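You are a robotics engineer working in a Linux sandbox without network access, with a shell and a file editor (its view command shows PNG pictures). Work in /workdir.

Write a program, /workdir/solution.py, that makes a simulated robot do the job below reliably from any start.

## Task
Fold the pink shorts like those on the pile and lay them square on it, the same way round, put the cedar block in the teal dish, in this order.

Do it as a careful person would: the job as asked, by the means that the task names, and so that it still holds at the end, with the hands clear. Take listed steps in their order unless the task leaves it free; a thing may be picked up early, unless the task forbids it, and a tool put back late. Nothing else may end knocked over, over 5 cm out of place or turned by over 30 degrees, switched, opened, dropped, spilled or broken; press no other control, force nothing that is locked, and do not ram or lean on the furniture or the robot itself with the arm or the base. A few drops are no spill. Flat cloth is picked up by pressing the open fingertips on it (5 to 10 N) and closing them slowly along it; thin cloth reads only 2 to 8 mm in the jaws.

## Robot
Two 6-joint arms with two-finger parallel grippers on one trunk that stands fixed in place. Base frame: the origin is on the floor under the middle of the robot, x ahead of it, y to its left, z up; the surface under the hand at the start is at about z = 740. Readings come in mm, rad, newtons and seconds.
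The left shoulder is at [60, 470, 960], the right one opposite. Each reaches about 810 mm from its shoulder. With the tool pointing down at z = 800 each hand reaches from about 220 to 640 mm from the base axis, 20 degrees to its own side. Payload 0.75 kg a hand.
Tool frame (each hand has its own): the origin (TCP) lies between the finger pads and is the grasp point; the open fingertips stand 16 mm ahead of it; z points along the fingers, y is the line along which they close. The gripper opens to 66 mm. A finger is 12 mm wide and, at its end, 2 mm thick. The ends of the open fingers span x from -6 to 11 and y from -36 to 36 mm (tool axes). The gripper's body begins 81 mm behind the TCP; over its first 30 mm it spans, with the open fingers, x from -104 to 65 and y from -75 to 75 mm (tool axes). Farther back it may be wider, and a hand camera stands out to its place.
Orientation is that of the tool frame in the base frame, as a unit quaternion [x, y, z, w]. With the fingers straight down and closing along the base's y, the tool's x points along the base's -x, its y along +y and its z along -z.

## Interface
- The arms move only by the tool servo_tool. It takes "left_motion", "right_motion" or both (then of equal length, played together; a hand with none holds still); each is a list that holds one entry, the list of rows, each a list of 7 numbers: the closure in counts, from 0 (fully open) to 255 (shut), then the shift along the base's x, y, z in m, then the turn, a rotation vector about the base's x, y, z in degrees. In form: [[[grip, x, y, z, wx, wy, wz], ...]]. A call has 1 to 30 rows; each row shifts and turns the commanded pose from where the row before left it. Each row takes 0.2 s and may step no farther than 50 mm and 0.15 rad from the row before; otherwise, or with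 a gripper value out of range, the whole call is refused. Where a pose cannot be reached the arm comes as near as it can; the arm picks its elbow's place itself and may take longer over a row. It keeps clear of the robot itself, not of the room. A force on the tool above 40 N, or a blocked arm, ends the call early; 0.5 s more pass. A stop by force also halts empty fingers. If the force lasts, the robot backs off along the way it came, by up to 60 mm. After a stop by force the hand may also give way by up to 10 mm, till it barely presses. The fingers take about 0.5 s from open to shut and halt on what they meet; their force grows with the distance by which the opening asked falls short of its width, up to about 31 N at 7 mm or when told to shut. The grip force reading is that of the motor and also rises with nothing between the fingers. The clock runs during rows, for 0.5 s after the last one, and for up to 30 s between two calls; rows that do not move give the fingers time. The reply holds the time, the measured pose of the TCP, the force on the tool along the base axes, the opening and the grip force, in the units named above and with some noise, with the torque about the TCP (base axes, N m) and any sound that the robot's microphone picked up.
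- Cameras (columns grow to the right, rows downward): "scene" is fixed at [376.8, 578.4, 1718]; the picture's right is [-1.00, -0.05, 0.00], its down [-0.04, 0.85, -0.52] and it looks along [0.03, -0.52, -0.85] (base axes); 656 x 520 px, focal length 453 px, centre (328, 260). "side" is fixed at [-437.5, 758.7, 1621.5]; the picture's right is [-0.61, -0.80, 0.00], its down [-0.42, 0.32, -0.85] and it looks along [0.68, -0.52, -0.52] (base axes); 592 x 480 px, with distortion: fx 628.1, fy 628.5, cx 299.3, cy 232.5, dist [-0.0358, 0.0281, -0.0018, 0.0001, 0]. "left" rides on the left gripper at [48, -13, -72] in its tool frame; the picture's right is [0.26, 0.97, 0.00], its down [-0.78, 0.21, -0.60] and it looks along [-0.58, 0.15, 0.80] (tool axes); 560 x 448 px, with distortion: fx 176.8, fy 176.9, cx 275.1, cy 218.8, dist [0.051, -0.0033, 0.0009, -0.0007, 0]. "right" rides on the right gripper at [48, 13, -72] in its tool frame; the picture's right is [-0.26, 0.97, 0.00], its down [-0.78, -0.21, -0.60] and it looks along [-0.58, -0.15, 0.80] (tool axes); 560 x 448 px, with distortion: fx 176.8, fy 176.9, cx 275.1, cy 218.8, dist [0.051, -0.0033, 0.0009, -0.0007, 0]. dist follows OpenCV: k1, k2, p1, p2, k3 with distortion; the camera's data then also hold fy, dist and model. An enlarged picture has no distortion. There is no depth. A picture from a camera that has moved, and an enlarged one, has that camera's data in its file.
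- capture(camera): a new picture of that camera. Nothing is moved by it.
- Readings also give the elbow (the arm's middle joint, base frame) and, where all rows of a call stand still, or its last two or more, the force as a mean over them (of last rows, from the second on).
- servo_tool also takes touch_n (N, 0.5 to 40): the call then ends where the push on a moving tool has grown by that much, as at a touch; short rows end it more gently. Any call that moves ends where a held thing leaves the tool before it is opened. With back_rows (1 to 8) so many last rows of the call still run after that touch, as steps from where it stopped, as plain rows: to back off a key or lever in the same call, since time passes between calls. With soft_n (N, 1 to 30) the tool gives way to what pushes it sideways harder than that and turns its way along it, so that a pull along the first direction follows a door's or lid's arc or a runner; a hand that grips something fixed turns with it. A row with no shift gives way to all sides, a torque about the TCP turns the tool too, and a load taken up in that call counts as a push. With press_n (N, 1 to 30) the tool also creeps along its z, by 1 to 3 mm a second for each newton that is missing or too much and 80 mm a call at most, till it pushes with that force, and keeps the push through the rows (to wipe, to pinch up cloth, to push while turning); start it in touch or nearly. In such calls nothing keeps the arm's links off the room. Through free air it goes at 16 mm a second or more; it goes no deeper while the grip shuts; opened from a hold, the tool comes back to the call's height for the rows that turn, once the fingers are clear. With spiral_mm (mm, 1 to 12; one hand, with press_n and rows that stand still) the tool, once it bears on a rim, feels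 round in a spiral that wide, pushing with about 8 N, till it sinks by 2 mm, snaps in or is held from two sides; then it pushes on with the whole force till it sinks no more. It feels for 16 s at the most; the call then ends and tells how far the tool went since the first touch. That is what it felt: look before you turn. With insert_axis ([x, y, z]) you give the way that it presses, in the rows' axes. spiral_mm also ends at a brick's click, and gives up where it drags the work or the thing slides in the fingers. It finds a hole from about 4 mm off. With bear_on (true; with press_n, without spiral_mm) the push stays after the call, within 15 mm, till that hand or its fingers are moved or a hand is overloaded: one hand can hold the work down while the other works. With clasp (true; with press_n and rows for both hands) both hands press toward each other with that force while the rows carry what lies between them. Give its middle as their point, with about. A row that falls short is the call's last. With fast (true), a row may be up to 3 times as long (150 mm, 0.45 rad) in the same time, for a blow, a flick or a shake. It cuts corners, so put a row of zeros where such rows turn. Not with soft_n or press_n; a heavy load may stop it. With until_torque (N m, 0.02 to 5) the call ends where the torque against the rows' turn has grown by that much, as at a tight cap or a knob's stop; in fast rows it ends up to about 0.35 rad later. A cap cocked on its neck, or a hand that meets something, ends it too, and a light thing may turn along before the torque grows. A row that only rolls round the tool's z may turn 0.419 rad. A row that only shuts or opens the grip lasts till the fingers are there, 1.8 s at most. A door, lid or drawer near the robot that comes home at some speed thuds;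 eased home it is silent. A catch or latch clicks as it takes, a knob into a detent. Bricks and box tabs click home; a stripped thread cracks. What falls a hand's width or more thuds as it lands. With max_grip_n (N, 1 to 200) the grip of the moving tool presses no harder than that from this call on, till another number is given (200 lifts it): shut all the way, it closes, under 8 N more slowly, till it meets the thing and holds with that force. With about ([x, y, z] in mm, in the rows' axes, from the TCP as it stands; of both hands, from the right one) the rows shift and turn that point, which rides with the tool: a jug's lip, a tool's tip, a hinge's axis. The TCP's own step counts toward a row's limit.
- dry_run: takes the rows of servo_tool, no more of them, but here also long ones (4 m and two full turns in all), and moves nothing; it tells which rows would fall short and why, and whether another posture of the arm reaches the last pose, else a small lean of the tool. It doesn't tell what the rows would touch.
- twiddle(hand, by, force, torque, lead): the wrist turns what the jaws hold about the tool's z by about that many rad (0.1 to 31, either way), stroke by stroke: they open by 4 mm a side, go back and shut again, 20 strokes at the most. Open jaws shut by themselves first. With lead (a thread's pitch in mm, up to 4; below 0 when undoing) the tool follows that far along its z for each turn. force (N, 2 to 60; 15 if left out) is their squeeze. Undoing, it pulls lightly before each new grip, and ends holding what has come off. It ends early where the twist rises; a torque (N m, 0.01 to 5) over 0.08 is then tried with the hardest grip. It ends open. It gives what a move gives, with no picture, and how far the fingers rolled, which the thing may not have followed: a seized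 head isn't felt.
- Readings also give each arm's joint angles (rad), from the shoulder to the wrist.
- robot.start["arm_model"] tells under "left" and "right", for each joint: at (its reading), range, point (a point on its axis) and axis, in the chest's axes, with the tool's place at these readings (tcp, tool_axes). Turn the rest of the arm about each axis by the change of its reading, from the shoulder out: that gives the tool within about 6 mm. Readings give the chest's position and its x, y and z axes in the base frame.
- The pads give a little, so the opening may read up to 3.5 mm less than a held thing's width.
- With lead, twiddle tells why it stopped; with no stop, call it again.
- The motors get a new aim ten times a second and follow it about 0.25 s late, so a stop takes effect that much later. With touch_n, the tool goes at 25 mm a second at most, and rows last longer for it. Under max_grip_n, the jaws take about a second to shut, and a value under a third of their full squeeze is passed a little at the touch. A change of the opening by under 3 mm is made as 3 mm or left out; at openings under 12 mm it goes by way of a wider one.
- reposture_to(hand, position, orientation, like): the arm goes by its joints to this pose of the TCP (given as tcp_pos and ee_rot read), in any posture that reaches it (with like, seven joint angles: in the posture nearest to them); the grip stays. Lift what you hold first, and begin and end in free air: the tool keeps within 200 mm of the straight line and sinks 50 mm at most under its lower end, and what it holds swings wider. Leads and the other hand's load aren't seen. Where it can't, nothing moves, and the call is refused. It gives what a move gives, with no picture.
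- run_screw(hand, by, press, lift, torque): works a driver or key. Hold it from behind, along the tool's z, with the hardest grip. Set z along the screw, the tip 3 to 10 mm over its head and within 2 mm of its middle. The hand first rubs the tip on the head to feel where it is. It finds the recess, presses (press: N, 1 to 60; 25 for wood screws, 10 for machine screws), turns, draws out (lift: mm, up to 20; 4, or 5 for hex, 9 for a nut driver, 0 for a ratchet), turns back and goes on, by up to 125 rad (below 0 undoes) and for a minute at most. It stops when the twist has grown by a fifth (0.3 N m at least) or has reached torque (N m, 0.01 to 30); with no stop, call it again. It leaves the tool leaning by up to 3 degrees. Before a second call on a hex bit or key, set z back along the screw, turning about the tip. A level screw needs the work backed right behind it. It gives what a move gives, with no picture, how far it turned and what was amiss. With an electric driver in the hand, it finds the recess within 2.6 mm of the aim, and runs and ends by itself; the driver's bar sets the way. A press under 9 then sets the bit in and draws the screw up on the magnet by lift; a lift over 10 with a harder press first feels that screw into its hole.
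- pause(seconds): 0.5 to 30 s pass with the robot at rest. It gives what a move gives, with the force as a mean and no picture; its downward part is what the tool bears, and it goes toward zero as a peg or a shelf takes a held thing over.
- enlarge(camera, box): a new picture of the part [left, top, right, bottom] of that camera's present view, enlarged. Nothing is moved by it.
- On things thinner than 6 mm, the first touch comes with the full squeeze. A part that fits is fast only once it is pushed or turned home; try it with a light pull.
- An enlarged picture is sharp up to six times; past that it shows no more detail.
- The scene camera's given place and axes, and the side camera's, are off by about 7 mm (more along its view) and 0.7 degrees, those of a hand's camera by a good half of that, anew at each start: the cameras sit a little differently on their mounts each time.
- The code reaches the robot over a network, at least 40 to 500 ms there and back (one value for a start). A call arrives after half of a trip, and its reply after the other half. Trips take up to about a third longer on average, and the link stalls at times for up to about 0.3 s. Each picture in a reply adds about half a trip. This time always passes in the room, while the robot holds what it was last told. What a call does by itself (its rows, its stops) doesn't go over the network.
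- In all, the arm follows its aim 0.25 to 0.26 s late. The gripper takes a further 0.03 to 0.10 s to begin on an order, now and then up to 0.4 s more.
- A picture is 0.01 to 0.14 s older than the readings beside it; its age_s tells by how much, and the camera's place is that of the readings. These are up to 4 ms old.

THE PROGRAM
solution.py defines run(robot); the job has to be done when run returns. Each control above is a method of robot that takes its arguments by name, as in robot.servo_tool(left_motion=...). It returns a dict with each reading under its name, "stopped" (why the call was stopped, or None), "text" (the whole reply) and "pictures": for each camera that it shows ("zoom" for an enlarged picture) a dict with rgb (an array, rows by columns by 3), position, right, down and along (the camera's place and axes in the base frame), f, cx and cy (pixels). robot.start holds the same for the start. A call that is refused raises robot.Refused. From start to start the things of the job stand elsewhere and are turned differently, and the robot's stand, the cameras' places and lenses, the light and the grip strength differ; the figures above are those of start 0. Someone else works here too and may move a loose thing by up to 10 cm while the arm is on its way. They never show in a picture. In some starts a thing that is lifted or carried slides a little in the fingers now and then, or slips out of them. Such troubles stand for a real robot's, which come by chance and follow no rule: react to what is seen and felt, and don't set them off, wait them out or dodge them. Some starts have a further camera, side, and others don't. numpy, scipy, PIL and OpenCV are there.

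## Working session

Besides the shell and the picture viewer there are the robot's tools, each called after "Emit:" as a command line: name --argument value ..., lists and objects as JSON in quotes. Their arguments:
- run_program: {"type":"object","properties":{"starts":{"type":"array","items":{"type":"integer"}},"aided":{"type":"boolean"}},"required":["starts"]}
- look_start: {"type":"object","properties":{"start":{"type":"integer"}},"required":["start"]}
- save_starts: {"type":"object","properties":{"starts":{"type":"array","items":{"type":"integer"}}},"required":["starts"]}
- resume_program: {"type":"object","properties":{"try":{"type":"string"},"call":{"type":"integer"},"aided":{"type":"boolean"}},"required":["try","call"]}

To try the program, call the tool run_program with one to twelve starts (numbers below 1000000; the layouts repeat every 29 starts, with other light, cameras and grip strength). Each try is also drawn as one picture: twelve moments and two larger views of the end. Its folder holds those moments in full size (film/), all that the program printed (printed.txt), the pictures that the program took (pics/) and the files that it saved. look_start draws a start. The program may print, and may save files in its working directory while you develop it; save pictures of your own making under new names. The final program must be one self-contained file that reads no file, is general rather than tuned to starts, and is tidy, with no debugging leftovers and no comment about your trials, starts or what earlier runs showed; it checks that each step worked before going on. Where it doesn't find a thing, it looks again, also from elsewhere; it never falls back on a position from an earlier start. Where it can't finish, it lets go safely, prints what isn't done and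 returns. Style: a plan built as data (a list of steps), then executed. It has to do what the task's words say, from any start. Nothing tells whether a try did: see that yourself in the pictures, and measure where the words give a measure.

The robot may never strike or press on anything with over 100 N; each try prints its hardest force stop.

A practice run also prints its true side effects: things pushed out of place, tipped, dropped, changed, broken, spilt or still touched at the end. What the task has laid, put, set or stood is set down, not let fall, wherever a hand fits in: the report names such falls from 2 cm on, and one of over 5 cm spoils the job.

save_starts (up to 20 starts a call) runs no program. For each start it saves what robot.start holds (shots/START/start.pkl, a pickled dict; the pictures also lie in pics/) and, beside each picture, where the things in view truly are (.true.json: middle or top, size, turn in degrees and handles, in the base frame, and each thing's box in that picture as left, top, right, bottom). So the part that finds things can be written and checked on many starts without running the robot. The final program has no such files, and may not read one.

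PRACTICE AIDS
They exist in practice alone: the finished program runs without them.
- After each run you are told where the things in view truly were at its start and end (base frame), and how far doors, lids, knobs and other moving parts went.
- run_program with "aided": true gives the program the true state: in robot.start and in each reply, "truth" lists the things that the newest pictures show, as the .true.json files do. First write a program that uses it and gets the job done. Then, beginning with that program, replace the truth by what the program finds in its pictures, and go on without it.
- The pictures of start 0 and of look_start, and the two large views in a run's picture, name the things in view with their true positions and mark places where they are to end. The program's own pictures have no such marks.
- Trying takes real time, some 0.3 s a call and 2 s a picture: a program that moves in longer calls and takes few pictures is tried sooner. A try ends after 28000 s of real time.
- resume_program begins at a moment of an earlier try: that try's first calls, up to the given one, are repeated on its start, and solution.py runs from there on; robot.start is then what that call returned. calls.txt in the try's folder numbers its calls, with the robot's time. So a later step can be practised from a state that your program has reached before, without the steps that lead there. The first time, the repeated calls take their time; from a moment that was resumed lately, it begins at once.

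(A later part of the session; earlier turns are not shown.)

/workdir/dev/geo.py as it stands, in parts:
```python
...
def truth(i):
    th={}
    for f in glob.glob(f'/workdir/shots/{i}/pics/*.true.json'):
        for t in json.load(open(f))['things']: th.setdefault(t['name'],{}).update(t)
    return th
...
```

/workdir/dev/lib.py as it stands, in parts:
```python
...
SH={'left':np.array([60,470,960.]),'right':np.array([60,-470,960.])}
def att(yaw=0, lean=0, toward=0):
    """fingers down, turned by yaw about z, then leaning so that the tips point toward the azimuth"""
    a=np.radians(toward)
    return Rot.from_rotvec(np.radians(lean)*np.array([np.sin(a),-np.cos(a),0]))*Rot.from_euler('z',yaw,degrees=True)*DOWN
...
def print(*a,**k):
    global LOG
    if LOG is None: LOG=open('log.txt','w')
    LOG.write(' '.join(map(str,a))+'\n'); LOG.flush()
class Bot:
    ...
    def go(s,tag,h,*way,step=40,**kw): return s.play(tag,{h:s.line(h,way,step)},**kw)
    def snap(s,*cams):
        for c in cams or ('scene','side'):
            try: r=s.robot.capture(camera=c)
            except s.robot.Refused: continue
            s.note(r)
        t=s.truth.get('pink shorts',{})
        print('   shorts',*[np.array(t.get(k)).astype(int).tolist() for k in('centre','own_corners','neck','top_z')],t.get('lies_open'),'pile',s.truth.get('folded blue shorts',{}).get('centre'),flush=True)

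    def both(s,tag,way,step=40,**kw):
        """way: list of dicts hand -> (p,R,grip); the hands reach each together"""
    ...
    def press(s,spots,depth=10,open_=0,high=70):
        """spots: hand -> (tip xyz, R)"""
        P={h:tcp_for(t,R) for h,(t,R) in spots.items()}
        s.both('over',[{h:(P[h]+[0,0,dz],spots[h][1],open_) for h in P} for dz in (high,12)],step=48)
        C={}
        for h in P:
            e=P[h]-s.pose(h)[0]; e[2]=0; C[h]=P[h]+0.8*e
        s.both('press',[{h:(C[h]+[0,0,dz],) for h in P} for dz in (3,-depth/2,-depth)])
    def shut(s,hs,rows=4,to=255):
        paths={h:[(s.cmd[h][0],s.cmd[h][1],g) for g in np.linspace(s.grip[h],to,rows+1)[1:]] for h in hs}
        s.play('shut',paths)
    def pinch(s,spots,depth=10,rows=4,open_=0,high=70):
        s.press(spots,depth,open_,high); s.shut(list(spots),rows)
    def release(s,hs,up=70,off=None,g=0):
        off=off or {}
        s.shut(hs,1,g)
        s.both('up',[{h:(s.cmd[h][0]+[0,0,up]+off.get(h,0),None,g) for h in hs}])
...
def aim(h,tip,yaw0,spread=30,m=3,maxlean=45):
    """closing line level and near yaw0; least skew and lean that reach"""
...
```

View /workdir/dev/v.png

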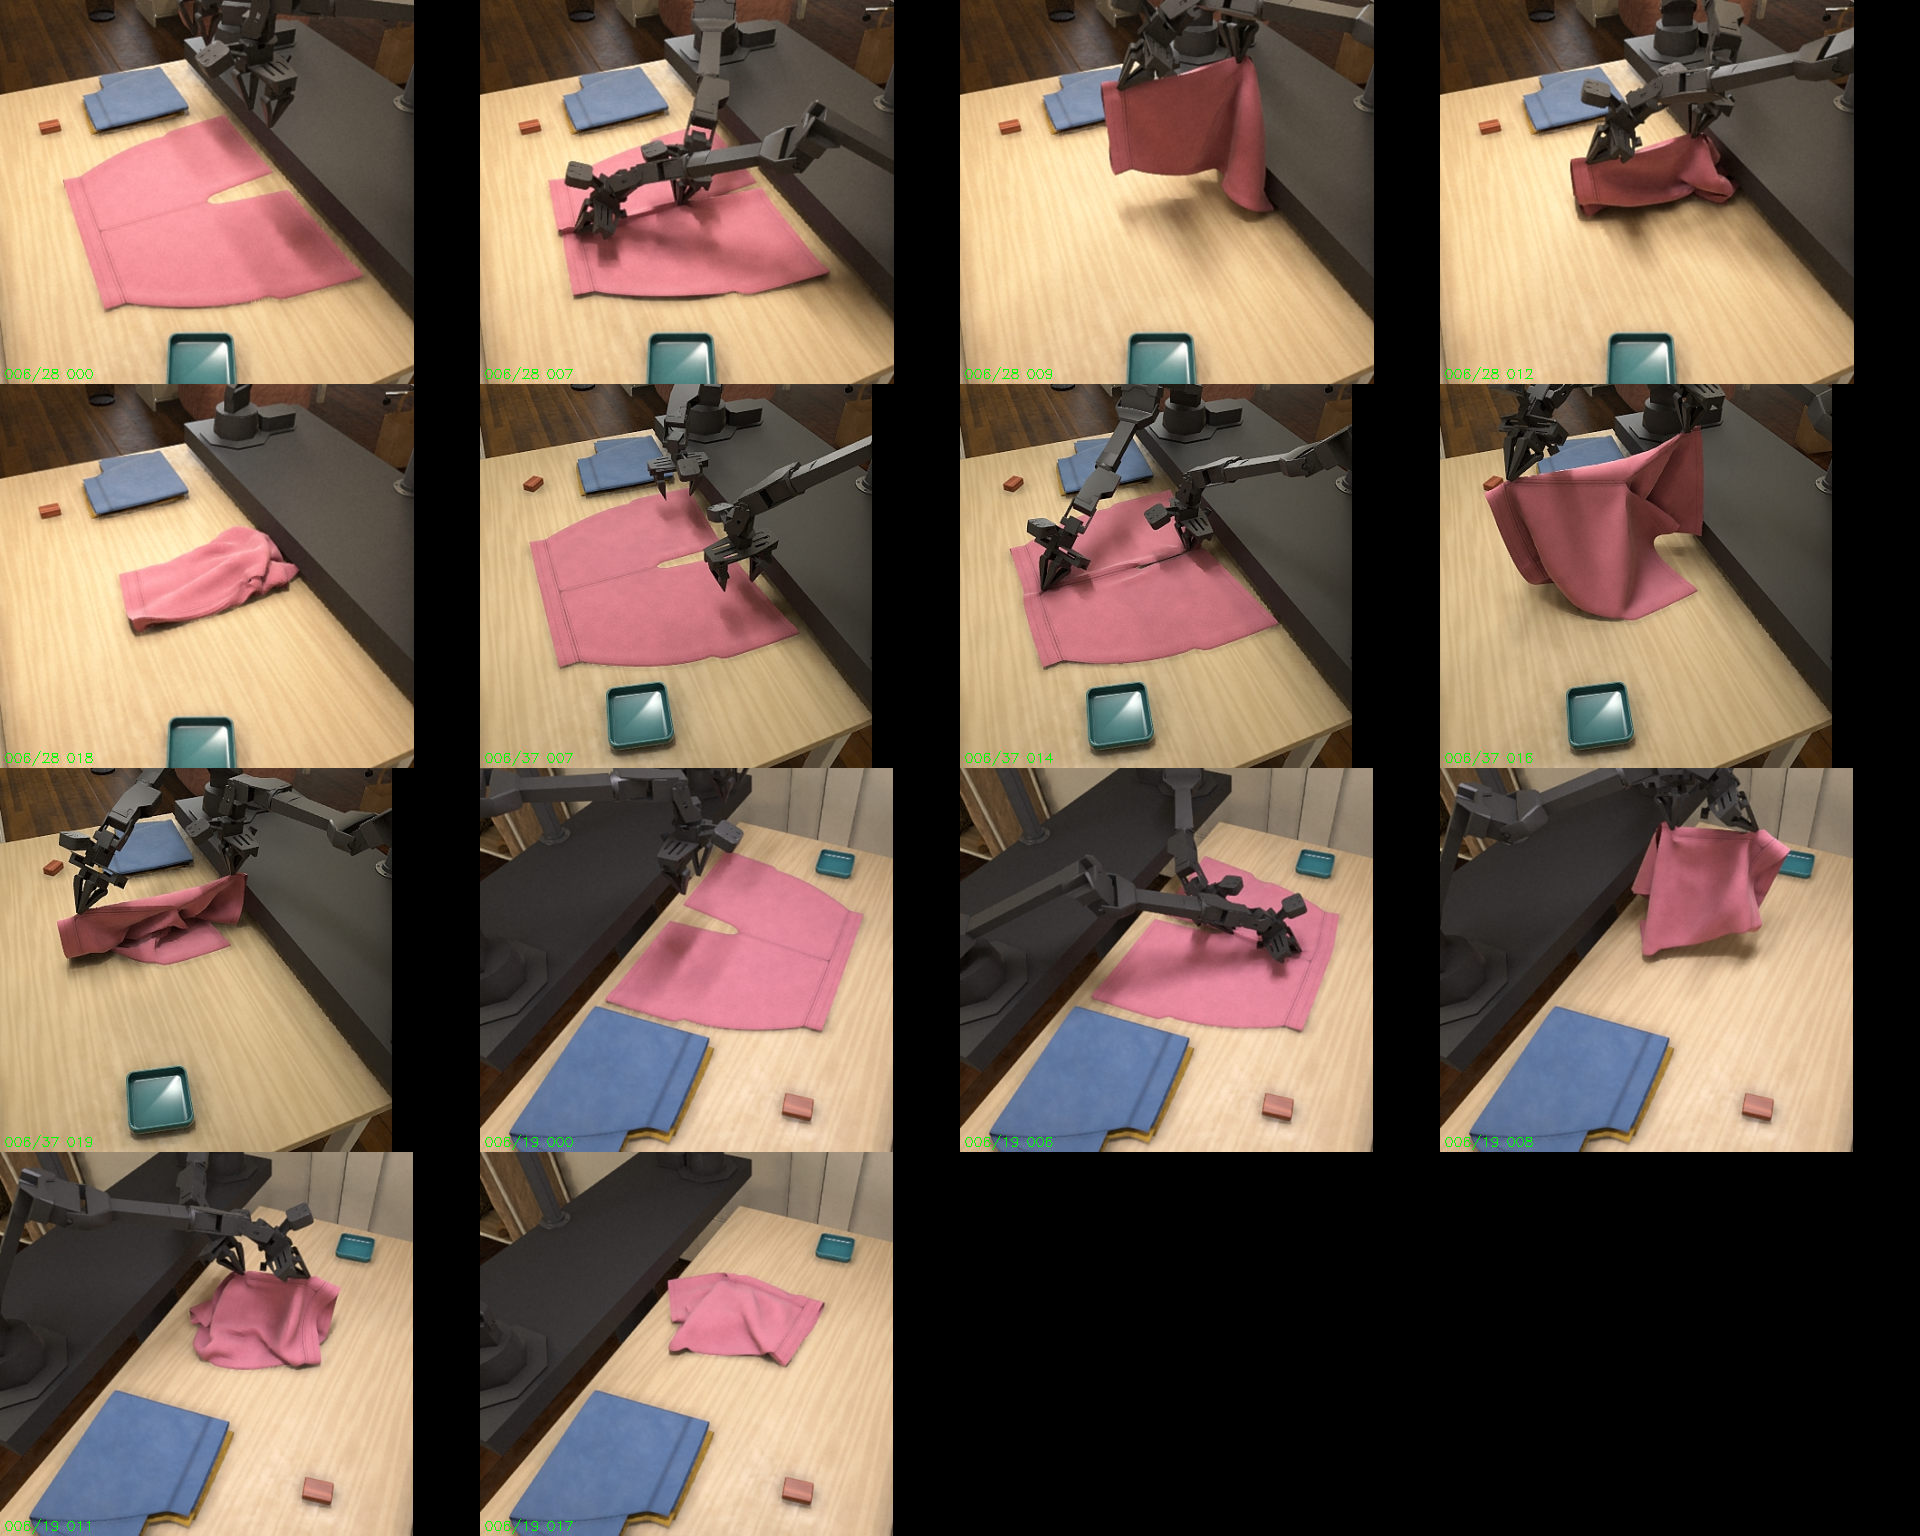

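```bash
cd /workdir; cat > solution.py <<'EOF'
import sys; sys.path.insert(0,'/workdir/dev')
from lib import *
L,Rr='left','right'
def uv(th):
    a=np.radians(th); return np.array([np.cos(a),np.sin(a),0]),np.array([-np.sin(a),np.cos(a),0])
def cnt(w): return 255*(1-w/66)
def run(robot):
    b=Bot(robot); T=b.truth['pink shorts']; xh=T['own_corners'][0][0]; yc=T['neck'][1]; S=b.start
    far=L if yc>0 else Rr; near=Rr if far==L else L; sg=1 if far==L else -1
    slide,wf={33:(48,66),3:(48,40),7:(56,40),28:(56,66),8:(48,66),37:(56,40),10:(48,40),19:(56,66)}[S]
    un=60
    b.press({L:([xh+un,yc+165,742],att(0)),Rr:([xh+un,yc-165,742],att(0))},depth=9)
    b.both('join',[{L:(b.cmd[L][0]+[0,-slide,0],),Rr:(b.cmd[Rr][0]+[0,slide,0],)}],step=12)
    b.both('up',[{h:(b.cmd[h][0]+[0,0,40],) for h in SH}])
    b.both('sep',[{far:([420,yc+sg*260,900],att(0)),near:([xh+un,yc,830],)}]); b.snap('scene',near)
    b.press({near:([xh+un,yc,742],att(0))},high=30); b.snap(near); b.shut([near],3); b.snap(near)
    xF=60+np.sqrt(685**2-(470-abs(yc))**2); xN=max(218,min(xh+un,xF-385))
    b.go('pull',near,([xh+un,yc,775],),([xN,yc,790],),step=20); b.snap('scene')
    xF=min(xF,xN+385); D=xF-xN+2
    RF,_,dy,l=aim(far,[xF,yc,742],0); print('far',xF,dy,l,'uf',un+D)
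    b.press({far:([xF,yc,742],RF)},open_=cnt(wf)); b.snap(far); b.shut([far],3); b.snap(far)
    def w(c,z,th,D=D):
        u,v=uv(th); c=np.array([c[0],c[1],z]); return {far:(c+u*D/2,float(th)),near:(c-u*D/2,float(th))}
    c0=np.array([xN+D/2,yc]); TH=80*sg; u,v=uv(TH)
    cE=np.array([300 if sg>0 else 585,yc-25.]); cS=cE-v[:2]*290
    b.both('lift',[{far:([xF,yc,800],),near:([xF-D,yc,800],)},w(c0+[10,0],900,sg*5),w(c0+[10,0],1080,sg*30)],step=35); b.snap('scene')
    b.both('turn',[w(cS,1080,TH)],step=35); b.snap()
    b.both('lay',[w(cS,1045,TH),w(cE-v[:2]*30,790,TH),w(cE,770,TH)],step=30)
    b.release([L,Rr],up=100,g=cnt(40)); b.both('off',[{L:([300,420,1000],att(0),0),Rr:([300,-420,1000],att(0),0)}]); b.snap()
    # cross fold
    T=b.truth['pink shorts']; Sn=np.array([*T['neck'][:2],742.])
    K=Sn-278*u-40*v; C=Sn-278*u-250*v; yaw=TH-90*sg
    b.both('sep',[{L:(K+[0,120,130],float(yaw)),Rr:(C+[0,-120,130],float(yaw))}])
    b.pinch({L:(K,aim(L,K,yaw,10)[0]),Rr:(C,aim(Rr,C,yaw,10)[0])},rows=3); b.snap('scene')
    def w2(k,z,th,D=212):
        u,v=uv(th); k=np.array([k[0],k[1],z]); return {L:(k,float(th-90*sg)),Rr:(k-v*D,float(th-90*sg))}
    P=b.truth['folded blue shorts']; pu,pv=uv(P['yaw']+90); pc=np.array(P['centre']); corner=pc-139*pu+158*pv
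    xe=max(255,corner[0]+10); ye=470-np.sqrt(715**2-(xe-60)**2); xs=xe+230; ys=470-np.sqrt(740**2-(xs-60)**2)
    b.both('lift2',[w2(K,800,TH),w2(K,1075,TH)],step=35); b.snap('scene')
    b.both('turn2',[w2([430,0],1085,TH/2),w2([xs,ys],1085,10)],step=35); b.snap()
    b.both('lay2',[w2([xs,ys],1050,10),w2([xe+30,ye+10],825,10),w2([xe,ye],805,10)],step=30)
    b.release([L,Rr],up=100,g=cnt(40)); b.both('off',[{L:([300,420,1000],att(0),0),Rr:([250,-680,1000],att(0),0)}]); b.snap()
EOF
```

```text
(no output)
```

Emit:
run_program --starts '[33,3,7,28,8,37,10,19]' --aided true

```text
start 33: the program ran to its end; ended at 61 s after 46 calls; force stops 0; side effects: none; picture: runs/007_start33/film.png
truly, at the start (base frame, mm): pink shorts middle [476.0, 90.0, 743.0], its own corners (two of the hem, then the upper outer ends) [[238.0, -227.0, 746.0], [238.0, 407.0, 746.0], [718.0, 289.0, 746.0], [717.0, -105.0, 750.0]], the middle of its top edge [718.0, 90.0, 743.0], 100% lying open; cedar block middle [651.0, -271.0, 751.0], turned -57.0 degrees; teal dish top [627.0, 440.0, 744.0], turned -99.0 degrees; folded blue shorts middle [407.0, -418.0, 764.0], turned -89.0 degrees; folded yellow shorts middle [414.0, -424.0, 748.0], turned -91.0 degrees; teal dish middle [627.0, 440.0, 751.0], turned -99.0 degrees
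truly, at the end (base frame, mm): pink shorts middle [467.0, 204.0, 759.0], its own corners (two of the hem, then the upper outer ends) [[548.0, -44.0, 742.0], [355.0, 326.0, 742.0], [529.0, 231.0, 755.0], [522.0, 244.0, 761.0]], the middle of its top edge [366.0, 328.0, 746.0], 30% lying open; cedar block middle [651.0, -271.0, 751.0], turned -57.0 degrees; teal dish top [627.0, 440.0, 744.0], turned -99.0 degrees; folded blue shorts middle [407.0, -418.0, 764.0], turned -89.0 degrees; folded yellow shorts middle [414.0, -424.0, 748.0], turned -91.0 degrees; teal dish middle [627.0, 440.0, 751.0], turned -99.0 degrees

start 3: the program ran to its end; ended at 78 s after 46 calls; force stops 1, the hardest at 40 N; side effects: none; picture: runs/007_start3/film.png
truly, at the start (base frame, mm): pink shorts middle [426.0, 90.0, 743.0], its own corners (two of the hem, then the upper outer ends) [[188.0, -227.0, 746.0], [188.0, 407.0, 746.0], [668.0, 289.0, 746.0], [667.0, -105.0, 750.0]], the middle of its top edge [668.0, 90.0, 743.0], 100% lying open; cedar block middle [638.0, -433.0, 751.0], turned -116.0 degrees; teal dish top [612.0, 424.0, 744.0], turned -82.0 degrees; folded blue shorts middle [359.0, -423.0, 764.0], turned -89.0 degrees; folded yellow shorts middle [365.0, -428.0, 748.0], turned -92.0 degrees; teal dish middle [612.0, 424.0, 751.0], turned -82.0 degrees
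truly, at the end (base frame, mm): pink shorts middle [424.0, 15.0, 752.0], its own corners (two of the hem, then the upper outer ends) [[500.0, -236.0, 758.0], [483.0, -236.0, 741.0], [497.0, 184.0, 741.0], [518.0, 198.0, 754.0]], the middle of its top edge [348.0, 282.0, 747.0], 47% lying open; cedar block middle [638.0, -433.0, 751.0], turned -116.0 degrees; teal dish top [612.0, 424.0, 744.0], turned -82.0 degrees; folded blue shorts middle [359.0, -423.0, 764.0], turned -89.0 degrees; folded yellow shorts middle [365.0, -428.0, 748.0], turned -92.0 degrees; teal dish middle [612.0, 424.0, 751.0], turned -82.0 degrees

start 7: the program ran to its end; ended at 81 s after 46 calls; force stops 0; side effects: none; picture: runs/007_start7/film.png
truly, at the start (base frame, mm): pink shorts middle [476.0, 40.0, 743.0], its own corners (two of the hem, then the upper outer ends) [[238.0, -277.0, 746.0], [238.0, 357.0, 746.0], [718.0, 239.0, 746.0], [717.0, -155.0, 750.0]], the middle of its top edge [718.0, 40.0, 743.0], 100% lying open; cedar block middle [646.0, -395.0, 751.0], turned -134.0 degrees; teal dish top [451.0, 439.0, 744.0], turned -82.0 degrees; teal dish middle [451.0, 439.0, 751.0], turned -82.0 degrees; folded blue shorts middle [367.0, -443.0, 764.0], turned -84.0 degrees; folded yellow shorts middle [373.0, -448.0, 748.0], turned -87.0 degrees
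truly, at the end (base frame, mm): pink shorts middle [362.0, -239.0, 766.0], its own corners (two of the hem, then the upper outer ends) [[419.0, -360.0, 774.0], [474.0, -208.0, 750.0], [429.0, -214.0, 741.0], [520.0, -324.0, 768.0]], the middle of its top edge [498.0, -137.0, 769.0], 29% lying open; cedar block middle [646.0, -395.0, 751.0], turned -134.0 degrees; teal dish top [451.0, 439.0, 744.0], turned -82.0 degrees; teal dish middle [451.0, 439.0, 751.0], turned -82.0 degrees; folded blue shorts middle [366.0, -443.0, 764.0], turned -84.0 degrees; folded yellow shorts middle [373.0, -448.0, 748.0], turned -87.0 degrees

start 28: the program ran to its end; ended at 62 s after 46 calls; force stops 1, the hardest at 40 N; side effects: none; picture: runs/007_start28/film.png
truly, at the start (base frame, mm): pink shorts middle [426.0, 40.0, 743.0], its own corners (two of the hem, then the upper outer ends) [[188.0, -277.0, 746.0], [188.0, 357.0, 746.0], [668.0, 239.0, 746.0], [667.0, -155.0, 750.0]], the middle of its top edge [668.0, 40.0, 743.0], 100% lying open; cedar block middle [655.0, -400.0, 751.0], turned 0.0 degrees; teal dish top [550.0, 409.0, 744.0], turned -112.0 degrees; folded blue shorts middle [406.0, -473.0, 764.0], turned -90.0 degrees; teal dish middle [550.0, 409.0, 751.0], turned -112.0 degrees
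truly, at the end (base frame, mm): pink shorts middle [547.0, -205.0, 776.0], its own corners (two of the hem, then the upper outer ends) [[561.0, -354.0, 752.0], [495.0, -221.0, 741.0], [480.0, -201.0, 741.0], [589.0, -313.0, 742.0]], the middle of its top edge [605.0, -146.0, 741.0], 20% lying open; cedar block middle [655.0, -400.0, 751.0], turned 0.0 degrees; teal dish top [550.0, 409.0, 744.0], turned -112.0 degrees; folded blue shorts middle [406.0, -473.0, 764.0], turned -90.0 degrees; teal dish middle [550.0, 409.0, 751.0], turned -112.0 degrees; folded yellow shorts middle [412.0, -478.0, 748.0], turned -93.0 degrees

start 8: the program ran to its end; ended at 70 s after 46 calls; force stops 0; side effects: none; picture: runs/007_start8/film.png
truly, at the start (base frame, mm): pink shorts middle [426.0, -10.0, 743.0], its own corners (two of the hem, then the upper outer ends) [[188.0, -327.0, 746.0], [188.0, 307.0, 746.0], [668.0, 189.0, 746.0], [667.0, -205.0, 750.0]], the middle of its top edge [668.0, -10.0, 743.0], 100% lying open; cedar block middle [614.0, -477.0, 751.0], turned 45.0 degrees; teal dish top [555.0, 341.0, 744.0], turned -103.0 degrees; teal dish middle [555.0, 341.0, 751.0], turned -103.0 degrees; folded blue shorts middle [333.0, -503.0, 764.0], turned -94.0 degrees
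truly, at the end (base frame, mm): pink shorts middle [485.0, -67.0, 748.0], its own corners (two of the hem, then the upper outer ends) [[284.0, 135.0, 755.0], [330.0, 143.0, 741.0], [498.0, -239.0, 741.0], [458.0, -303.0, 751.0]], the middle of its top edge [643.0, -274.0, 762.0], 49% lying open; cedar block middle [614.0, -477.0, 751.0], turned 45.0 degrees; teal dish top [555.0, 341.0, 744.0], turned -103.0 degrees; folded blue shorts middle [333.0, -503.0, 764.0], turned -94.0 degrees; folded yellow shorts middle [339.0, -509.0, 748.0], turned -97.0 degrees; teal dish middle [555.0, 341.0, 751.0], turned -103.0 degrees

start 37: the program ran to its end; ended at 71 s after 46 calls; force stops 0; side effects: none; picture: runs/007_start37/film.png
truly, at the start (base frame, mm): pink shorts middle [426.0, -10.0, 743.0], its own corners (two of the hem, then the upper outer ends) [[188.0, -327.0, 746.0], [188.0, 307.0, 746.0], [668.0, 189.0, 746.0], [667.0, -205.0, 750.0]], the middle of its top edge [668.0, -10.0, 743.0], 100% lying open; cedar block middle [614.0, -477.0, 751.0], turned 45.0 degrees; teal dish top [555.0, 341.0, 744.0], turned -103.0 degrees; teal dish middle [555.0, 341.0, 751.0], turned -103.0 degrees
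truly, at the end (base frame, mm): pink shorts middle [448.0, -49.0, 753.0], its own corners (two of the hem, then the upper outer ends) [[284.0, 142.0, 756.0], [329.0, 163.0, 741.0], [445.0, -205.0, 741.0], [423.0, -230.0, 779.0]], the middle of its top edge [587.0, -280.0, 743.0], 47% lying open; cedar block middle [614.0, -477.0, 751.0], turned 45.0 degrees; teal dish top [555.0, 341.0, 744.0], turned -103.0 degrees; folded blue shorts middle [333.0, -503.0, 764.0], turned -94.0 degrees; folded yellow shorts middle [339.0, -509.0, 748.0], turned -97.0 degrees; teal dish middle [555.0, 341.0, 751.0], turned -103.0 degrees

start 10: the program ran to its end; ended at 66 s after 46 calls; force stops 0; side effects: none; picture: runs/007_start10/film.png
truly, at the start (base frame, mm): pink shorts middle [476.0, -60.0, 743.0], its own corners (two of the hem, then the upper outer ends) [[238.0, -377.0, 746.0], [238.0, 257.0, 746.0], [718.0, 139.0, 746.0], [717.0, -255.0, 750.0]], the middle of its top edge [718.0, -60.0, 743.0], 100% lying open; cedar block middle [615.0, -551.0, 751.0], turned 141.0 degrees; teal dish top [531.0, 336.0, 744.0], turned -76.0 degrees; folded blue shorts middle [410.0, -549.0, 764.0], turned -85.0 degrees; folded yellow shorts middle [417.0, -554.0, 748.0], turned -88.0 degrees; teal dish middle [531.0, 336.0, 751.0], turned -76.0 degrees
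truly, at the end (base frame, mm): pink shorts middle [432.0, -120.0, 754.0], its own corners (two of the hem, then the upper outer ends) [[309.0, 137.0, 751.0], [469.0, -3.0, 741.0], [432.0, -313.0, 753.0], [422.0, -302.0, 764.0]], the middle of its top edge [614.0, -316.0, 758.0], 47% lying open; cedar block middle [615.0, -551.0, 751.0], turned 141.0 degrees; teal dish top [531.0, 336.0, 744.0], turned -76.0 degrees; folded blue shorts middle [410.0, -549.0, 764.0], turned -85.0 degrees; folded yellow shorts middle [417.0, -554.0, 748.0], turned -88.0 degrees; teal dish middle [531.0, 336.0, 751.0], turned -76.0 degrees

start 19: the program ran to its end; ended at 64 s after 46 calls; force stops 0; side effects: none; picture: runs/007_start19/film.png
truly, at the start (base frame, mm): pink shorts middle [476.0, -60.0, 743.0], its own corners (two of the hem, then the upper outer ends) [[238.0, -377.0, 746.0], [238.0, 257.0, 746.0], [718.0, 139.0, 746.0], [717.0, -255.0, 750.0]], the middle of its top edge [718.0, -60.0, 743.0], 100% lying open; cedar block middle [721.0, -427.0, 751.0], turned -169.0 degrees; teal dish top [585.0, 321.0, 744.0], turned -84.0 degrees; folded blue shorts middle [391.0, -545.0, 764.0], turned -83.0 degrees; folded yellow shorts middle [398.0, -550.0, 748.0], turned -86.0 degrees; teal dish middle [585.0, 321.0, 751.0], turned -84.0 degrees
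truly, at the end (base frame, mm): pink shorts middle [459.0, -113.0, 749.0], its own corners (two of the hem, then the upper outer ends) [[228.0, -114.0, 743.0], [344.0, 136.0, 742.0], [497.0, -315.0, 741.0], [421.0, -363.0, 749.0]], the middle of its top edge [605.0, -312.0, 753.0], 57% lying open; cedar block middle [721.0, -427.0, 751.0], turned -169.0 degrees; teal dish top [585.0, 321.0, 744.0], turned -84.0 degrees; folded blue shorts middle [391.0, -545.0, 764.0], turned -83.0 degrees; folded yellow shorts middle [398.0, -550.0, 748.0], turned -86.0 degrees; teal dish middle [585.0, 321.0, 751.0], turned -84.0 degrees
```

```bash
cd /workdir; for s in 33 3 7 28 8 37 10 19; do echo == $s; grep -E "^(shut|far|turn |turn2|lay2)|!!|stop|reach|left the" runs/007_start$s/log.txt | sed -E 's/ t=[0-9.]+ W=[0-9]+//; s/dR=[0-9.]+ //' | cut -c1-170 | grep -v "w=4[0-9]\.\|w=39" ; done; python dev/mv.py scene 6 330 007_start33:2,3,4,5,6,7 007_start3:2,3,4,5,6,7 007_start7:2,3,4,5,6,7 007_start28:2,3,4,5,6,7
```

```text
== 33
   !! reach sep right [298.  90. 830.] -27
sep r p=[297, 79, 825] c=[297, 79, 825] F=[-4, -8, 2] w=66.0 g=0.2  right hand out of reach, approached as far as the arm can: row 6 (row 6: joint 2 at its end (1 is at t
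sep l p=[417, 352, 897] c=[420, 350, 900] F=[-1, 0, -8] w=66.0 g=0.0  right hand out of reach, approached as far as the arm can: row 6 (row 6: joint 2 at its end (1 is at
   !! reach over right [298.  90. 788.] -24
   !! reach over right [298.  90. 770.] -24
over r p=[296, 84, 797] c=[296, 84, 797] F=[1, 4, 2] w=66.0 g=0.1  right hand out of reach, approached as far as the arm can: row 1 (row 1: joint 2 at its end (1 is at th
   !! reach press right [299.  95. 761.] -29
   !! reach press right [299.  95. 753.] -29
   !! reach press right [299.  95. 748.] -29
press r p=[296, 85, 789] c=[296, 85, 789] F=[3, 4, 2] w=66.0 g=0.0  right hand out of reach, approached as far as the arm can: row 1 (row 1: joint 2 at its end (1 is at t
shut r p=[295, 82, 778] c=[296, 85, 789] F=[6, 17, -2] w=0.0 g=21.8  
pull r p=[296, 83, 779] c=[296, 83, 779] F=[-5, -13, 1] w=0.0 g=21.4  right hand out of reach, approached as far as the arm can: row 1 (row 1: joint 2 at its end (1 is at
far 629.9342067291627 0 39 uf 447.0
shut l p=[623, 83, 761] c=[623, 87, 751] F=[-6, 5, 8] w=3.9 g=9.0  
turn r p=[554, -168, 1084] c=[552, -176, 1080] F=[2, 1, 4] w=0.0 g=21.5  
turn l p=[621, 201, 1063] c=[619, 205, 1080] F=[8, -5, 1] w=3.9 g=9.3  
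   !! reach over right [554.  11. 831.] -21
   !! reach over right [554.  11. 773.] -21
over r p=[554, 4, 846] c=[554, 4, 846] F=[0, 1, 5] w=66.0 g=0.0  left hand out of reach, approached as far as the arm can: row 4 (row 4: the arm would meet the other arm;
over l p=[352, 75, 836] c=[352, 75, 836] F=[-8, 13, 0] w=66.0 g=0.0  left hand out of reach, approached as far as the arm can: row 4 (row 4: the arm would meet the other 
   !! reach press right [553.  16. 764.] -27
   !! reach press right [553.  16. 756.] -27
   !! reach press right [553.  16. 751.] -28
press r p=[555, 3, 844] c=[555, 3, 844] F=[0, 1, 4] w=66.0 g=0.0  right hand out of reach, approached as far as the arm can: row 1 (row 1: the arm would meet the other ar
press l p=[355, 60, 811] c=[361, 25, 748] F=[-7, 11, 3] w=66.0 g=0.0  right hand out of reach, approached as far as the arm can: row 1 (row 1: the arm would meet the othe
shut l p=[356, 58, 811] c=[361, 25, 748] F=[-4, 5, 2] w=0.0 g=21.6  
shut r p=[555, 2, 840] c=[555, 3, 844] F=[-3, -3, 2] w=0.0 g=21.9  
turn2 r p=[547, -328, 1072] c=[542, -330, 1085] F=[7, 2, -2] w=0.0 g=21.9  
turn2 l p=[502, -96, 1145] c=[505, -121, 1085] F=[8, -12, 11] w=0.0 g=21.6  
lay2 r p=[544, -329, 1066] c=[312, -421, 805] F=[8, 3, 6] w=0.0 g=21.9  left hand out of reach, approached as far as the arm can: row 1 (row 1: joint 3 at its end (1 is a
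lay2 l p=[503, -98, 1141] c=[503, -98, 1141] F=[8, -11, 11] w=0.0 g=22.0  left hand out of reach, approached as far as the arm can: row 1 (row 1: joint 3 at its end (1 is
   !! reach up left [ 503.  -98. 1241.] -70
off r p=[504, -520, 1161] c=[504, -520, 1161] F=[-10, 2, -8] w=59.1 g=0.0 stopped in row 13 (left hand): the arm was blocked; the commanded pose is now the measured right
off l p=[498, 217, 1108] c=[498, 217, 1108] F=[-2, 1, -3] w=61.0 g=0.0 stopped in row 13 (left hand): the arm was blocked; the commanded pose is now the measured right ha
== 3
shut r p=[251, 92, 757] c=[245, 91, 748] F=[-1, -6, 10] w=4.1 g=8.0  
far 629.9342067291627 0 39 uf 447.0
shut l p=[626, 89, 759] c=[623, 89, 751] F=[-4, 4, 8] w=6.7 g=31.9  
turn l p=[621, 199, 1063] c=[619, 205, 1080] F=[-4, 2, -7] w=2.3 g=32.1  
turn r p=[551, -176, 1076] c=[552, -176, 1080] F=[-19, -9, -10] w=4.1 g=7.9  
over l p=[338, 21, 834] c=[338, 21, 834] F=[-8, 14, 1] w=66.0 g=0.0  left hand out of reach, approached as far as the arm can: row 5 (row 5: the arm would meet the other 
over r p=[534, -56, 837] c=[534, -56, 837] F=[-10, -9, 4] w=66.0 g=0.0  left hand out of reach, approached as far as the arm can: row 5 (row 5: the arm would meet the oth
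   !! reach press right [539. -16. 764.] -21
   !! reach press right [539. -16. 756.] -21
   !! reach press right [539. -16. 751.] -22
press l p=[338, 11, 808] c=[340, -15, 748] F=[-7, 12, 2] w=66.0 g=0.2  right hand out of reach, approached as far as the arm can: row 1 (row 1: the arm would meet the oth
press r p=[534, -56, 834] c=[534, -56, 834] F=[-14, -15, 2] w=66.0 g=0.0  right hand out of reach, approached as far as the arm can: row 1 (row 1: the arm would meet the 
shut l p=[340, 9, 808] c=[340, -15, 748] F=[-7, 12, 1] w=0.0 g=24.5  
shut r p=[536, -55, 833] c=[534, -56, 834] F=[-9, -10, 2] w=0.0 g=24.7  
turn2 l p=[485, -112, 1122] c=[485, -112, 1122] F=[0, 1, -6] w=0.0 g=25.0  left hand out of reach, approached as far as the arm can: row 12 (row 12: the arm is stretched;
turn2 r p=[530, -341, 1082] c=[522, -345, 1085] F=[-3, 0, -6] w=0.0 g=25.2  left hand out of reach, approached as far as the arm can: row 12 (row 12: the arm is stretched
lay2 l p=[331, -190, 934] c=[331, -190, 934] F=[-5, 13, -7] w=0.0 g=24.8 stopped in row 16 (left hand): the arm was blocked; the commanded pose is now the measured 
lay2 r p=[295, -424, 813] c=[295, -424, 813] F=[-3, -1, 1] w=0.0 g=25.3 stopped in row 16 (left hand): the arm was blocked; the commanded pose is now the measured 
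   !! reach up left [ 331. -190. 1034.] -49
off l p=[446, 124, 1020] c=[446, 124, 1020] F=[10, -10, 10] w=63.0 g=0.0 stopped in row 14 (left hand): the force on the tool passed its limit at 40 N (the reading 
off r p=[264, -609, 907] c=[264, -609, 907] F=[7, -6, 1] w=61.2 g=0.1 stopped in row 14 (left hand): the force on the tool passed its limit at 40 N (the reading 
== 7
shut r p=[301, 42, 759] c=[298, 41, 748] F=[-3, -8, 10] w=4.9 g=6.5  
far 593.2213424085724 0 45 uf 437.22134240857235
shut l p=[586, 37, 762] c=[585, 36, 751] F=[0, -1, 10] w=8.0 g=14.2  
turn r p=[553, -220, 1078] c=[553, -221, 1080] F=[-19, -9, -11] w=4.8 g=5.9  
turn l p=[614, 145, 1076] c=[618, 150, 1080] F=[-14, 8, -6] w=3.1 g=33.0  
shut l p=[333, -35, 758] c=[331, -34, 748] F=[0, 1, 9] w=7.6 g=14.0  
shut r p=[534, -63, 761] c=[532, -66, 751] F=[1, 1, 11] w=7.7 g=17.4  
turn2 r p=[527, -341, 1075] c=[522, -345, 1085] F=[-1, 0, -7] w=3.9 g=5.2  
turn2 l p=[485, -136, 1072] c=[485, -136, 1085] F=[-14, 20, -8] w=6.2 g=9.9  
lay2 r p=[292, -424, 810] c=[292, -427, 805] F=[8, 3, -4] w=4.1 g=5.1  
lay2 l p=[257, -213, 799] c=[255, -218, 805] F=[-5, 22, 4] w=5.0 g=32.6  
== 28
shut r p=[249, 41, 755] c=[248, 41, 748] F=[-3, -9, 9] w=4.3 g=9.8  
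far 593.2213424085724 0 45 uf 437.22134240857235
shut l p=[586, 34, 761] c=[586, 37, 751] F=[-12, 13, 12] w=3.9 g=28.8  
turn r p=[554, -222, 1077] c=[553, -221, 1080] F=[-19, -9, -11] w=3.9 g=10.3  
turn l p=[614, 146, 1076] c=[618, 150, 1080] F=[-12, 6, -5] w=3.9 g=29.2  
shut l p=[326, -31, 760] c=[326, -31, 760] F=[-2, 6, 4] w=21.4 g=4.3 stopped in row 2 (left hand): the held thing left the tool; the commanded pose is now the  
shut r p=[531, -64, 761] c=[531, -64, 761] F=[-5, -4, 3] w=21.1 g=1.0 stopped in row 2 (left hand): the held thing left the tool; the commanded pose is now the  
turn2 r p=[548, -324, 1091] c=[544, -329, 1085] F=[-17, -5, -10] w=4.3 g=10.5  
turn2 l p=[508, -127, 1074] c=[507, -120, 1085] F=[-8, 8, -4] w=7.8 g=25.5  
lay2 r p=[547, -324, 1070] c=[547, -324, 1070] F=[-8, -3, -8] w=4.3 g=10.4 stopped in row 3 (left hand): the force on the tool passed its limit at 40 N (the readings 
lay2 l p=[511, -131, 1002] c=[511, -131, 1002] F=[-10, 14, -6] w=7.4 g=25.1 stopped in row 3 (left hand): the force on the tool passed its limit at 40 N (the readings 
   !! reach up right [ 547. -324. 1170.] -63
   !! reach up left [ 511. -131. 1102.] -44
== 8
shut l p=[250, -12, 758] c=[248, -12, 748] F=[-3, 9, 11] w=4.7 g=4.3  
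far 567.567729470659 5 42 uf 411.56772947065895
shut r p=[559, -5, 760] c=[560, -8, 751] F=[-5, -7, 9] w=6.2 g=9.7  
turn l p=[270, 85, 1075] c=[269, 88, 1080] F=[2, -2, -2] w=4.3 g=4.2  
turn r p=[332, -254, 1079] c=[330, -258, 1080] F=[9, 8, 3] w=4.7 g=26.1  
   !! reach over left [545.  -8. 831.] -14
   !! reach over left [545.  -8. 773.] -48
over l p=[547, 50, 834] c=[547, 50, 834] F=[18, -18, -5] w=65.9 g=0.0 stopped in row 5 (left hand): the arm was blocked (arm near the other arm); the commanded  left hand
over r p=[346, -100, 842] c=[346, -100, 842] F=[8, 12, -4] w=65.5 g=0.0 stopped in row 5 (left hand): the arm was blocked (arm near the other arm); the commanded  left ha
   !! reach press left [543. -55. 764.] -72
   !! reach press left [543. -55. 756.] -72
   !! reach press left [543. -55. 751.] -73
press l p=[540, 10, 819] c=[540, 10, 819] F=[-2, 2, 1] w=65.9 g=0.1  left hand out of reach, approached as far as the arm can: row 2 (row 2: joint 2 at its end (1 is at t
press r p=[347, -52, 808] c=[350, 2, 748] F=[-8, -12, 2] w=65.5 g=0.0  left hand out of reach, approached as far as the arm can: row 2 (row 2: joint 2 at its end (1 is at
shut l p=[540, 11, 808] c=[540, 10, 819] F=[4, -4, -5] w=0.0 g=19.6  
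shut r p=[348, -52, 809] c=[350, 2, 748] F=[-6, -11, 1] w=0.0 g=20.3  
turn2 l p=[487, -130, 1087] c=[487, -130, 1087] F=[-4, 6, -1] w=0.0 g=19.8  left hand out of reach, approached as far as the arm can: row 15 (row 15: the arm is stretched
turn2 r p=[505, -379, 1149] c=[505, -379, 1149] F=[-3, 0, 0] w=0.0 g=19.9  left hand out of reach, approached as far as the arm can: row 15 (row 15: the arm is stretched;
lay2 l p=[253, -212, 807] c=[255, -218, 805] F=[-5, 20, 4] w=0.0 g=20.2  
lay2 r p=[290, -427, 806] c=[292, -427, 805] F=[8, 3, -4] w=0.0 g=20.1  
== 37
shut l p=[250, -12, 757] c=[248, -12, 748] F=[-2, 8, 10] w=4.7 g=4.3  
far 567.567729470659 5 42 uf 411.56772947065895
shut r p=[562, -10, 758] c=[560, -6, 751] F=[-7, -7, 10] w=1.9 g=33.0  
turn l p=[269, 84, 1072] c=[269, 88, 1080] F=[1, -3, -4] w=4.6 g=3.6  
turn r p=[333, -253, 1082] c=[330, -258, 1080] F=[10, 9, 3] w=1.8 g=33.5  
over l p=[485, -1, 832] c=[485, -1, 832] F=[-11, 15, 2] w=65.6 g=0.1  left hand out of reach, approached as far as the arm can: row 4 (row 4: the arm would meet the other
over r p=[288, -54, 829] c=[293, -50, 770] F=[-6, -11, 0] w=63.8 g=0.0  left hand out of reach, approached as far as the arm can: row 4 (row 4: the arm would meet the oth
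   !! reach press left [496. -23. 764.] -33
   !! reach press left [496. -23. 756.] -38
   !! reach press left [496. -23. 751.] -42
press l p=[487, 0, 832] c=[487, 0, 832] F=[-11, 14, 2] w=65.6 g=0.0  left hand out of reach, approached as far as the arm can: row 1 (row 1: the arm would meet the other 
press r p=[289, -52, 824] c=[296, -46, 748] F=[-6, -10, 2] w=63.8 g=0.1  left hand out of reach, approached as far as the arm can: row 1 (row 1: the arm would meet the ot
shut l p=[489, -1, 832] c=[487, 0, 832] F=[1, -2, 3] w=0.0 g=25.5  
shut r p=[290, -52, 824] c=[296, -46, 748] F=[-7, -11, 1] w=0.0 g=25.9  
lift2 l p=[508, -21, 1053] c=[499, -13, 1075] F=[2, -3, -4] w=0.0 g=25.8  right hand out of reach, approached as far as the arm can: row 11 (row 11: joint 5 at its end (1
lift2 r p=[290, -54, 1135] c=[290, -54, 1135] F=[-2, -4, -3] w=0.0 g=26.1  right hand out of reach, approached as far as the arm can: row 11 (row 11: joint 5 at its end (
turn2 l p=[488, -138, 1083] c=[488, -138, 1083] F=[-6, 7, 1] w=0.0 g=25.8  left hand out of reach, approached as far as the arm can: row 15 (row 15: the arm is stretched;
turn2 r p=[520, -342, 1087] c=[522, -345, 1085] F=[-18, -4, -10] w=0.0 g=26.0  left hand out of reach, approached as far as the arm can: row 15 (row 15: the arm is stretc
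lay2 l p=[252, -212, 802] c=[255, -218, 805] F=[-5, 21, 4] w=0.0 g=25.7  
lay2 r p=[288, -425, 810] c=[292, -427, 805] F=[9, 3, -6] w=0.0 g=26.1  
== 10
shut l p=[298, -65, 760] c=[299, -63, 748] F=[-4, 8, 9] w=5.1 g=4.1  
far 608.7485763079482 0 42 uf 447.0
shut r p=[600, -55, 758] c=[600, -58, 751] F=[-5, -5, 9] w=2.1 g=27.8  
turn r p=[340, -321, 1079] c=[333, -326, 1080] F=[7, 5, 2] w=2.1 g=28.1  
turn l p=[265, 51, 1072] c=[266, 55, 1080] F=[9, -21, 7] w=3.3 g=28.6  
   !! reach over left [515. -49. 831.] -22
   !! reach over left [515. -49. 773.] -23
over r p=[319, -108, 837] c=[319, -108, 837] F=[-6, -10, 1] w=63.9 g=0.0  left hand out of reach, approached as far as the arm can: row 5 (row 5: the arm would meet the o
over l p=[516, -20, 836] c=[516, -20, 836] F=[-13, 20, 2] w=66.0 g=0.1  left hand out of reach, approached as far as the arm can: row 5 (row 5: the arm would meet the oth
   !! reach press left [515. -72. 764.] -49
   !! reach press left [515. -72. 756.] -50
   !! reach press left [515. -72. 751.] -50
press r p=[319, -108, 836] c=[319, -108, 836] F=[-1, -2, 0] w=63.9 g=0.0 stopped in row 1 (left hand): the arm was blocked (hand on the other arm); the commanded p left h
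press l p=[516, -20, 835] c=[516, -20, 835] F=[-5, 6, -1] w=66.0 g=0.1 stopped in row 1 (left hand): the arm was blocked (hand on the other arm); the commanded p left han
shut l p=[515, -20, 835] c=[516, -20, 835] F=[6, -10, -1] w=0.0 g=19.6  
shut r p=[319, -109, 836] c=[319, -108, 836] F=[-1, 0, -2] w=0.0 g=20.2  
turn2 r p=[535, -332, 1087] c=[535, -335, 1085] F=[-14, -3, -5] w=0.0 g=19.2  left hand out of reach, approached as far as the arm can: row 15 (row 15: the arm is stretch
turn2 l p=[498, -127, 1088] c=[498, -127, 1088] F=[1, -3, 4] w=0.0 g=19.5  left hand out of reach, approached as far as the arm can: row 15 (row 15: the arm is stretched;
lay2 r p=[305, -418, 810] c=[305, -423, 805] F=[7, 2, -5] w=0.0 g=20.1  
lay2 l p=[265, -209, 809] c=[268, -214, 805] F=[-1, 9, 3] w=0.0 g=20.2  
== 19
shut l p=[299, -61, 758] c=[298, -62, 748] F=[6, -13, 12] w=8.8 g=29.6  
far 608.7485763079482 0 42 uf 447.0
shut r p=[598, -52, 756] c=[602, -57, 751] F=[3, 5, 7] w=3.8 g=29.4  
turn r p=[334, -316, 1080] c=[333, -326, 1080] F=[8, 10, 1] w=3.4 g=29.0  
turn l p=[265, 50, 1071] c=[266, 55, 1080] F=[11, -24, 5] w=3.0 g=29.1  
   !! reach over left [507. -45. 831.] -14
   !! reach over left [507. -45. 773.] -48
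over r p=[309, -102, 837] c=[309, -102, 837] F=[-6, -9, 1] w=66.0 g=0.1  left hand out of reach, approached as far as the arm can: row 5 (row 5: the arm would meet the ot
over l p=[505, -19, 839] c=[505, -19, 839] F=[-12, 19, 3] w=66.0 g=0.1  left hand out of reach, approached as far as the arm can: row 5 (row 5: the arm would meet the oth
   !! reach press left [508. -66. 764.] -45
   !! reach press left [508. -66. 756.] -45
   !! reach press left [508. -66. 751.] -46
press r p=[310, -92, 811] c=[312, -66, 748] F=[-5, -9, 3] w=66.0 g=0.1  left hand out of reach, approached as far as the arm can: row 1 (row 1: the arm would meet the oth
press l p=[505, -19, 839] c=[505, -19, 839] F=[-12, 17, 2] w=66.0 g=0.0  left hand out of reach, approached as far as the arm can: row 1 (row 1: the arm would meet the ot
shut l p=[506, -18, 836] c=[505, -19, 839] F=[-1, 1, 0] w=0.0 g=22.5  
shut r p=[311, -91, 811] c=[312, -66, 748] F=[-3, -5, 2] w=0.0 g=22.6  
turn2 r p=[506, -350, 1148] c=[506, -350, 1148] F=[-10, -3, -5] w=0.0 g=22.6  right hand out of reach, approached as far as the arm can: row 15 (row 15: joint 5 at its en
turn2 l p=[488, -139, 1077] c=[485, -136, 1085] F=[-4, 5, 1] w=0.0 g=22.6  right hand out of reach, approached as far as the arm can: row 15 (row 15: joint 5 at its end (
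lay2 r p=[288, -427, 807] c=[292, -427, 805] F=[8, 2, -5] w=0.0 g=23.0  
lay2 l p=[257, -216, 802] c=[255, -218, 805] F=[-6, 18, 5] w=0.0 g=23.0  
```

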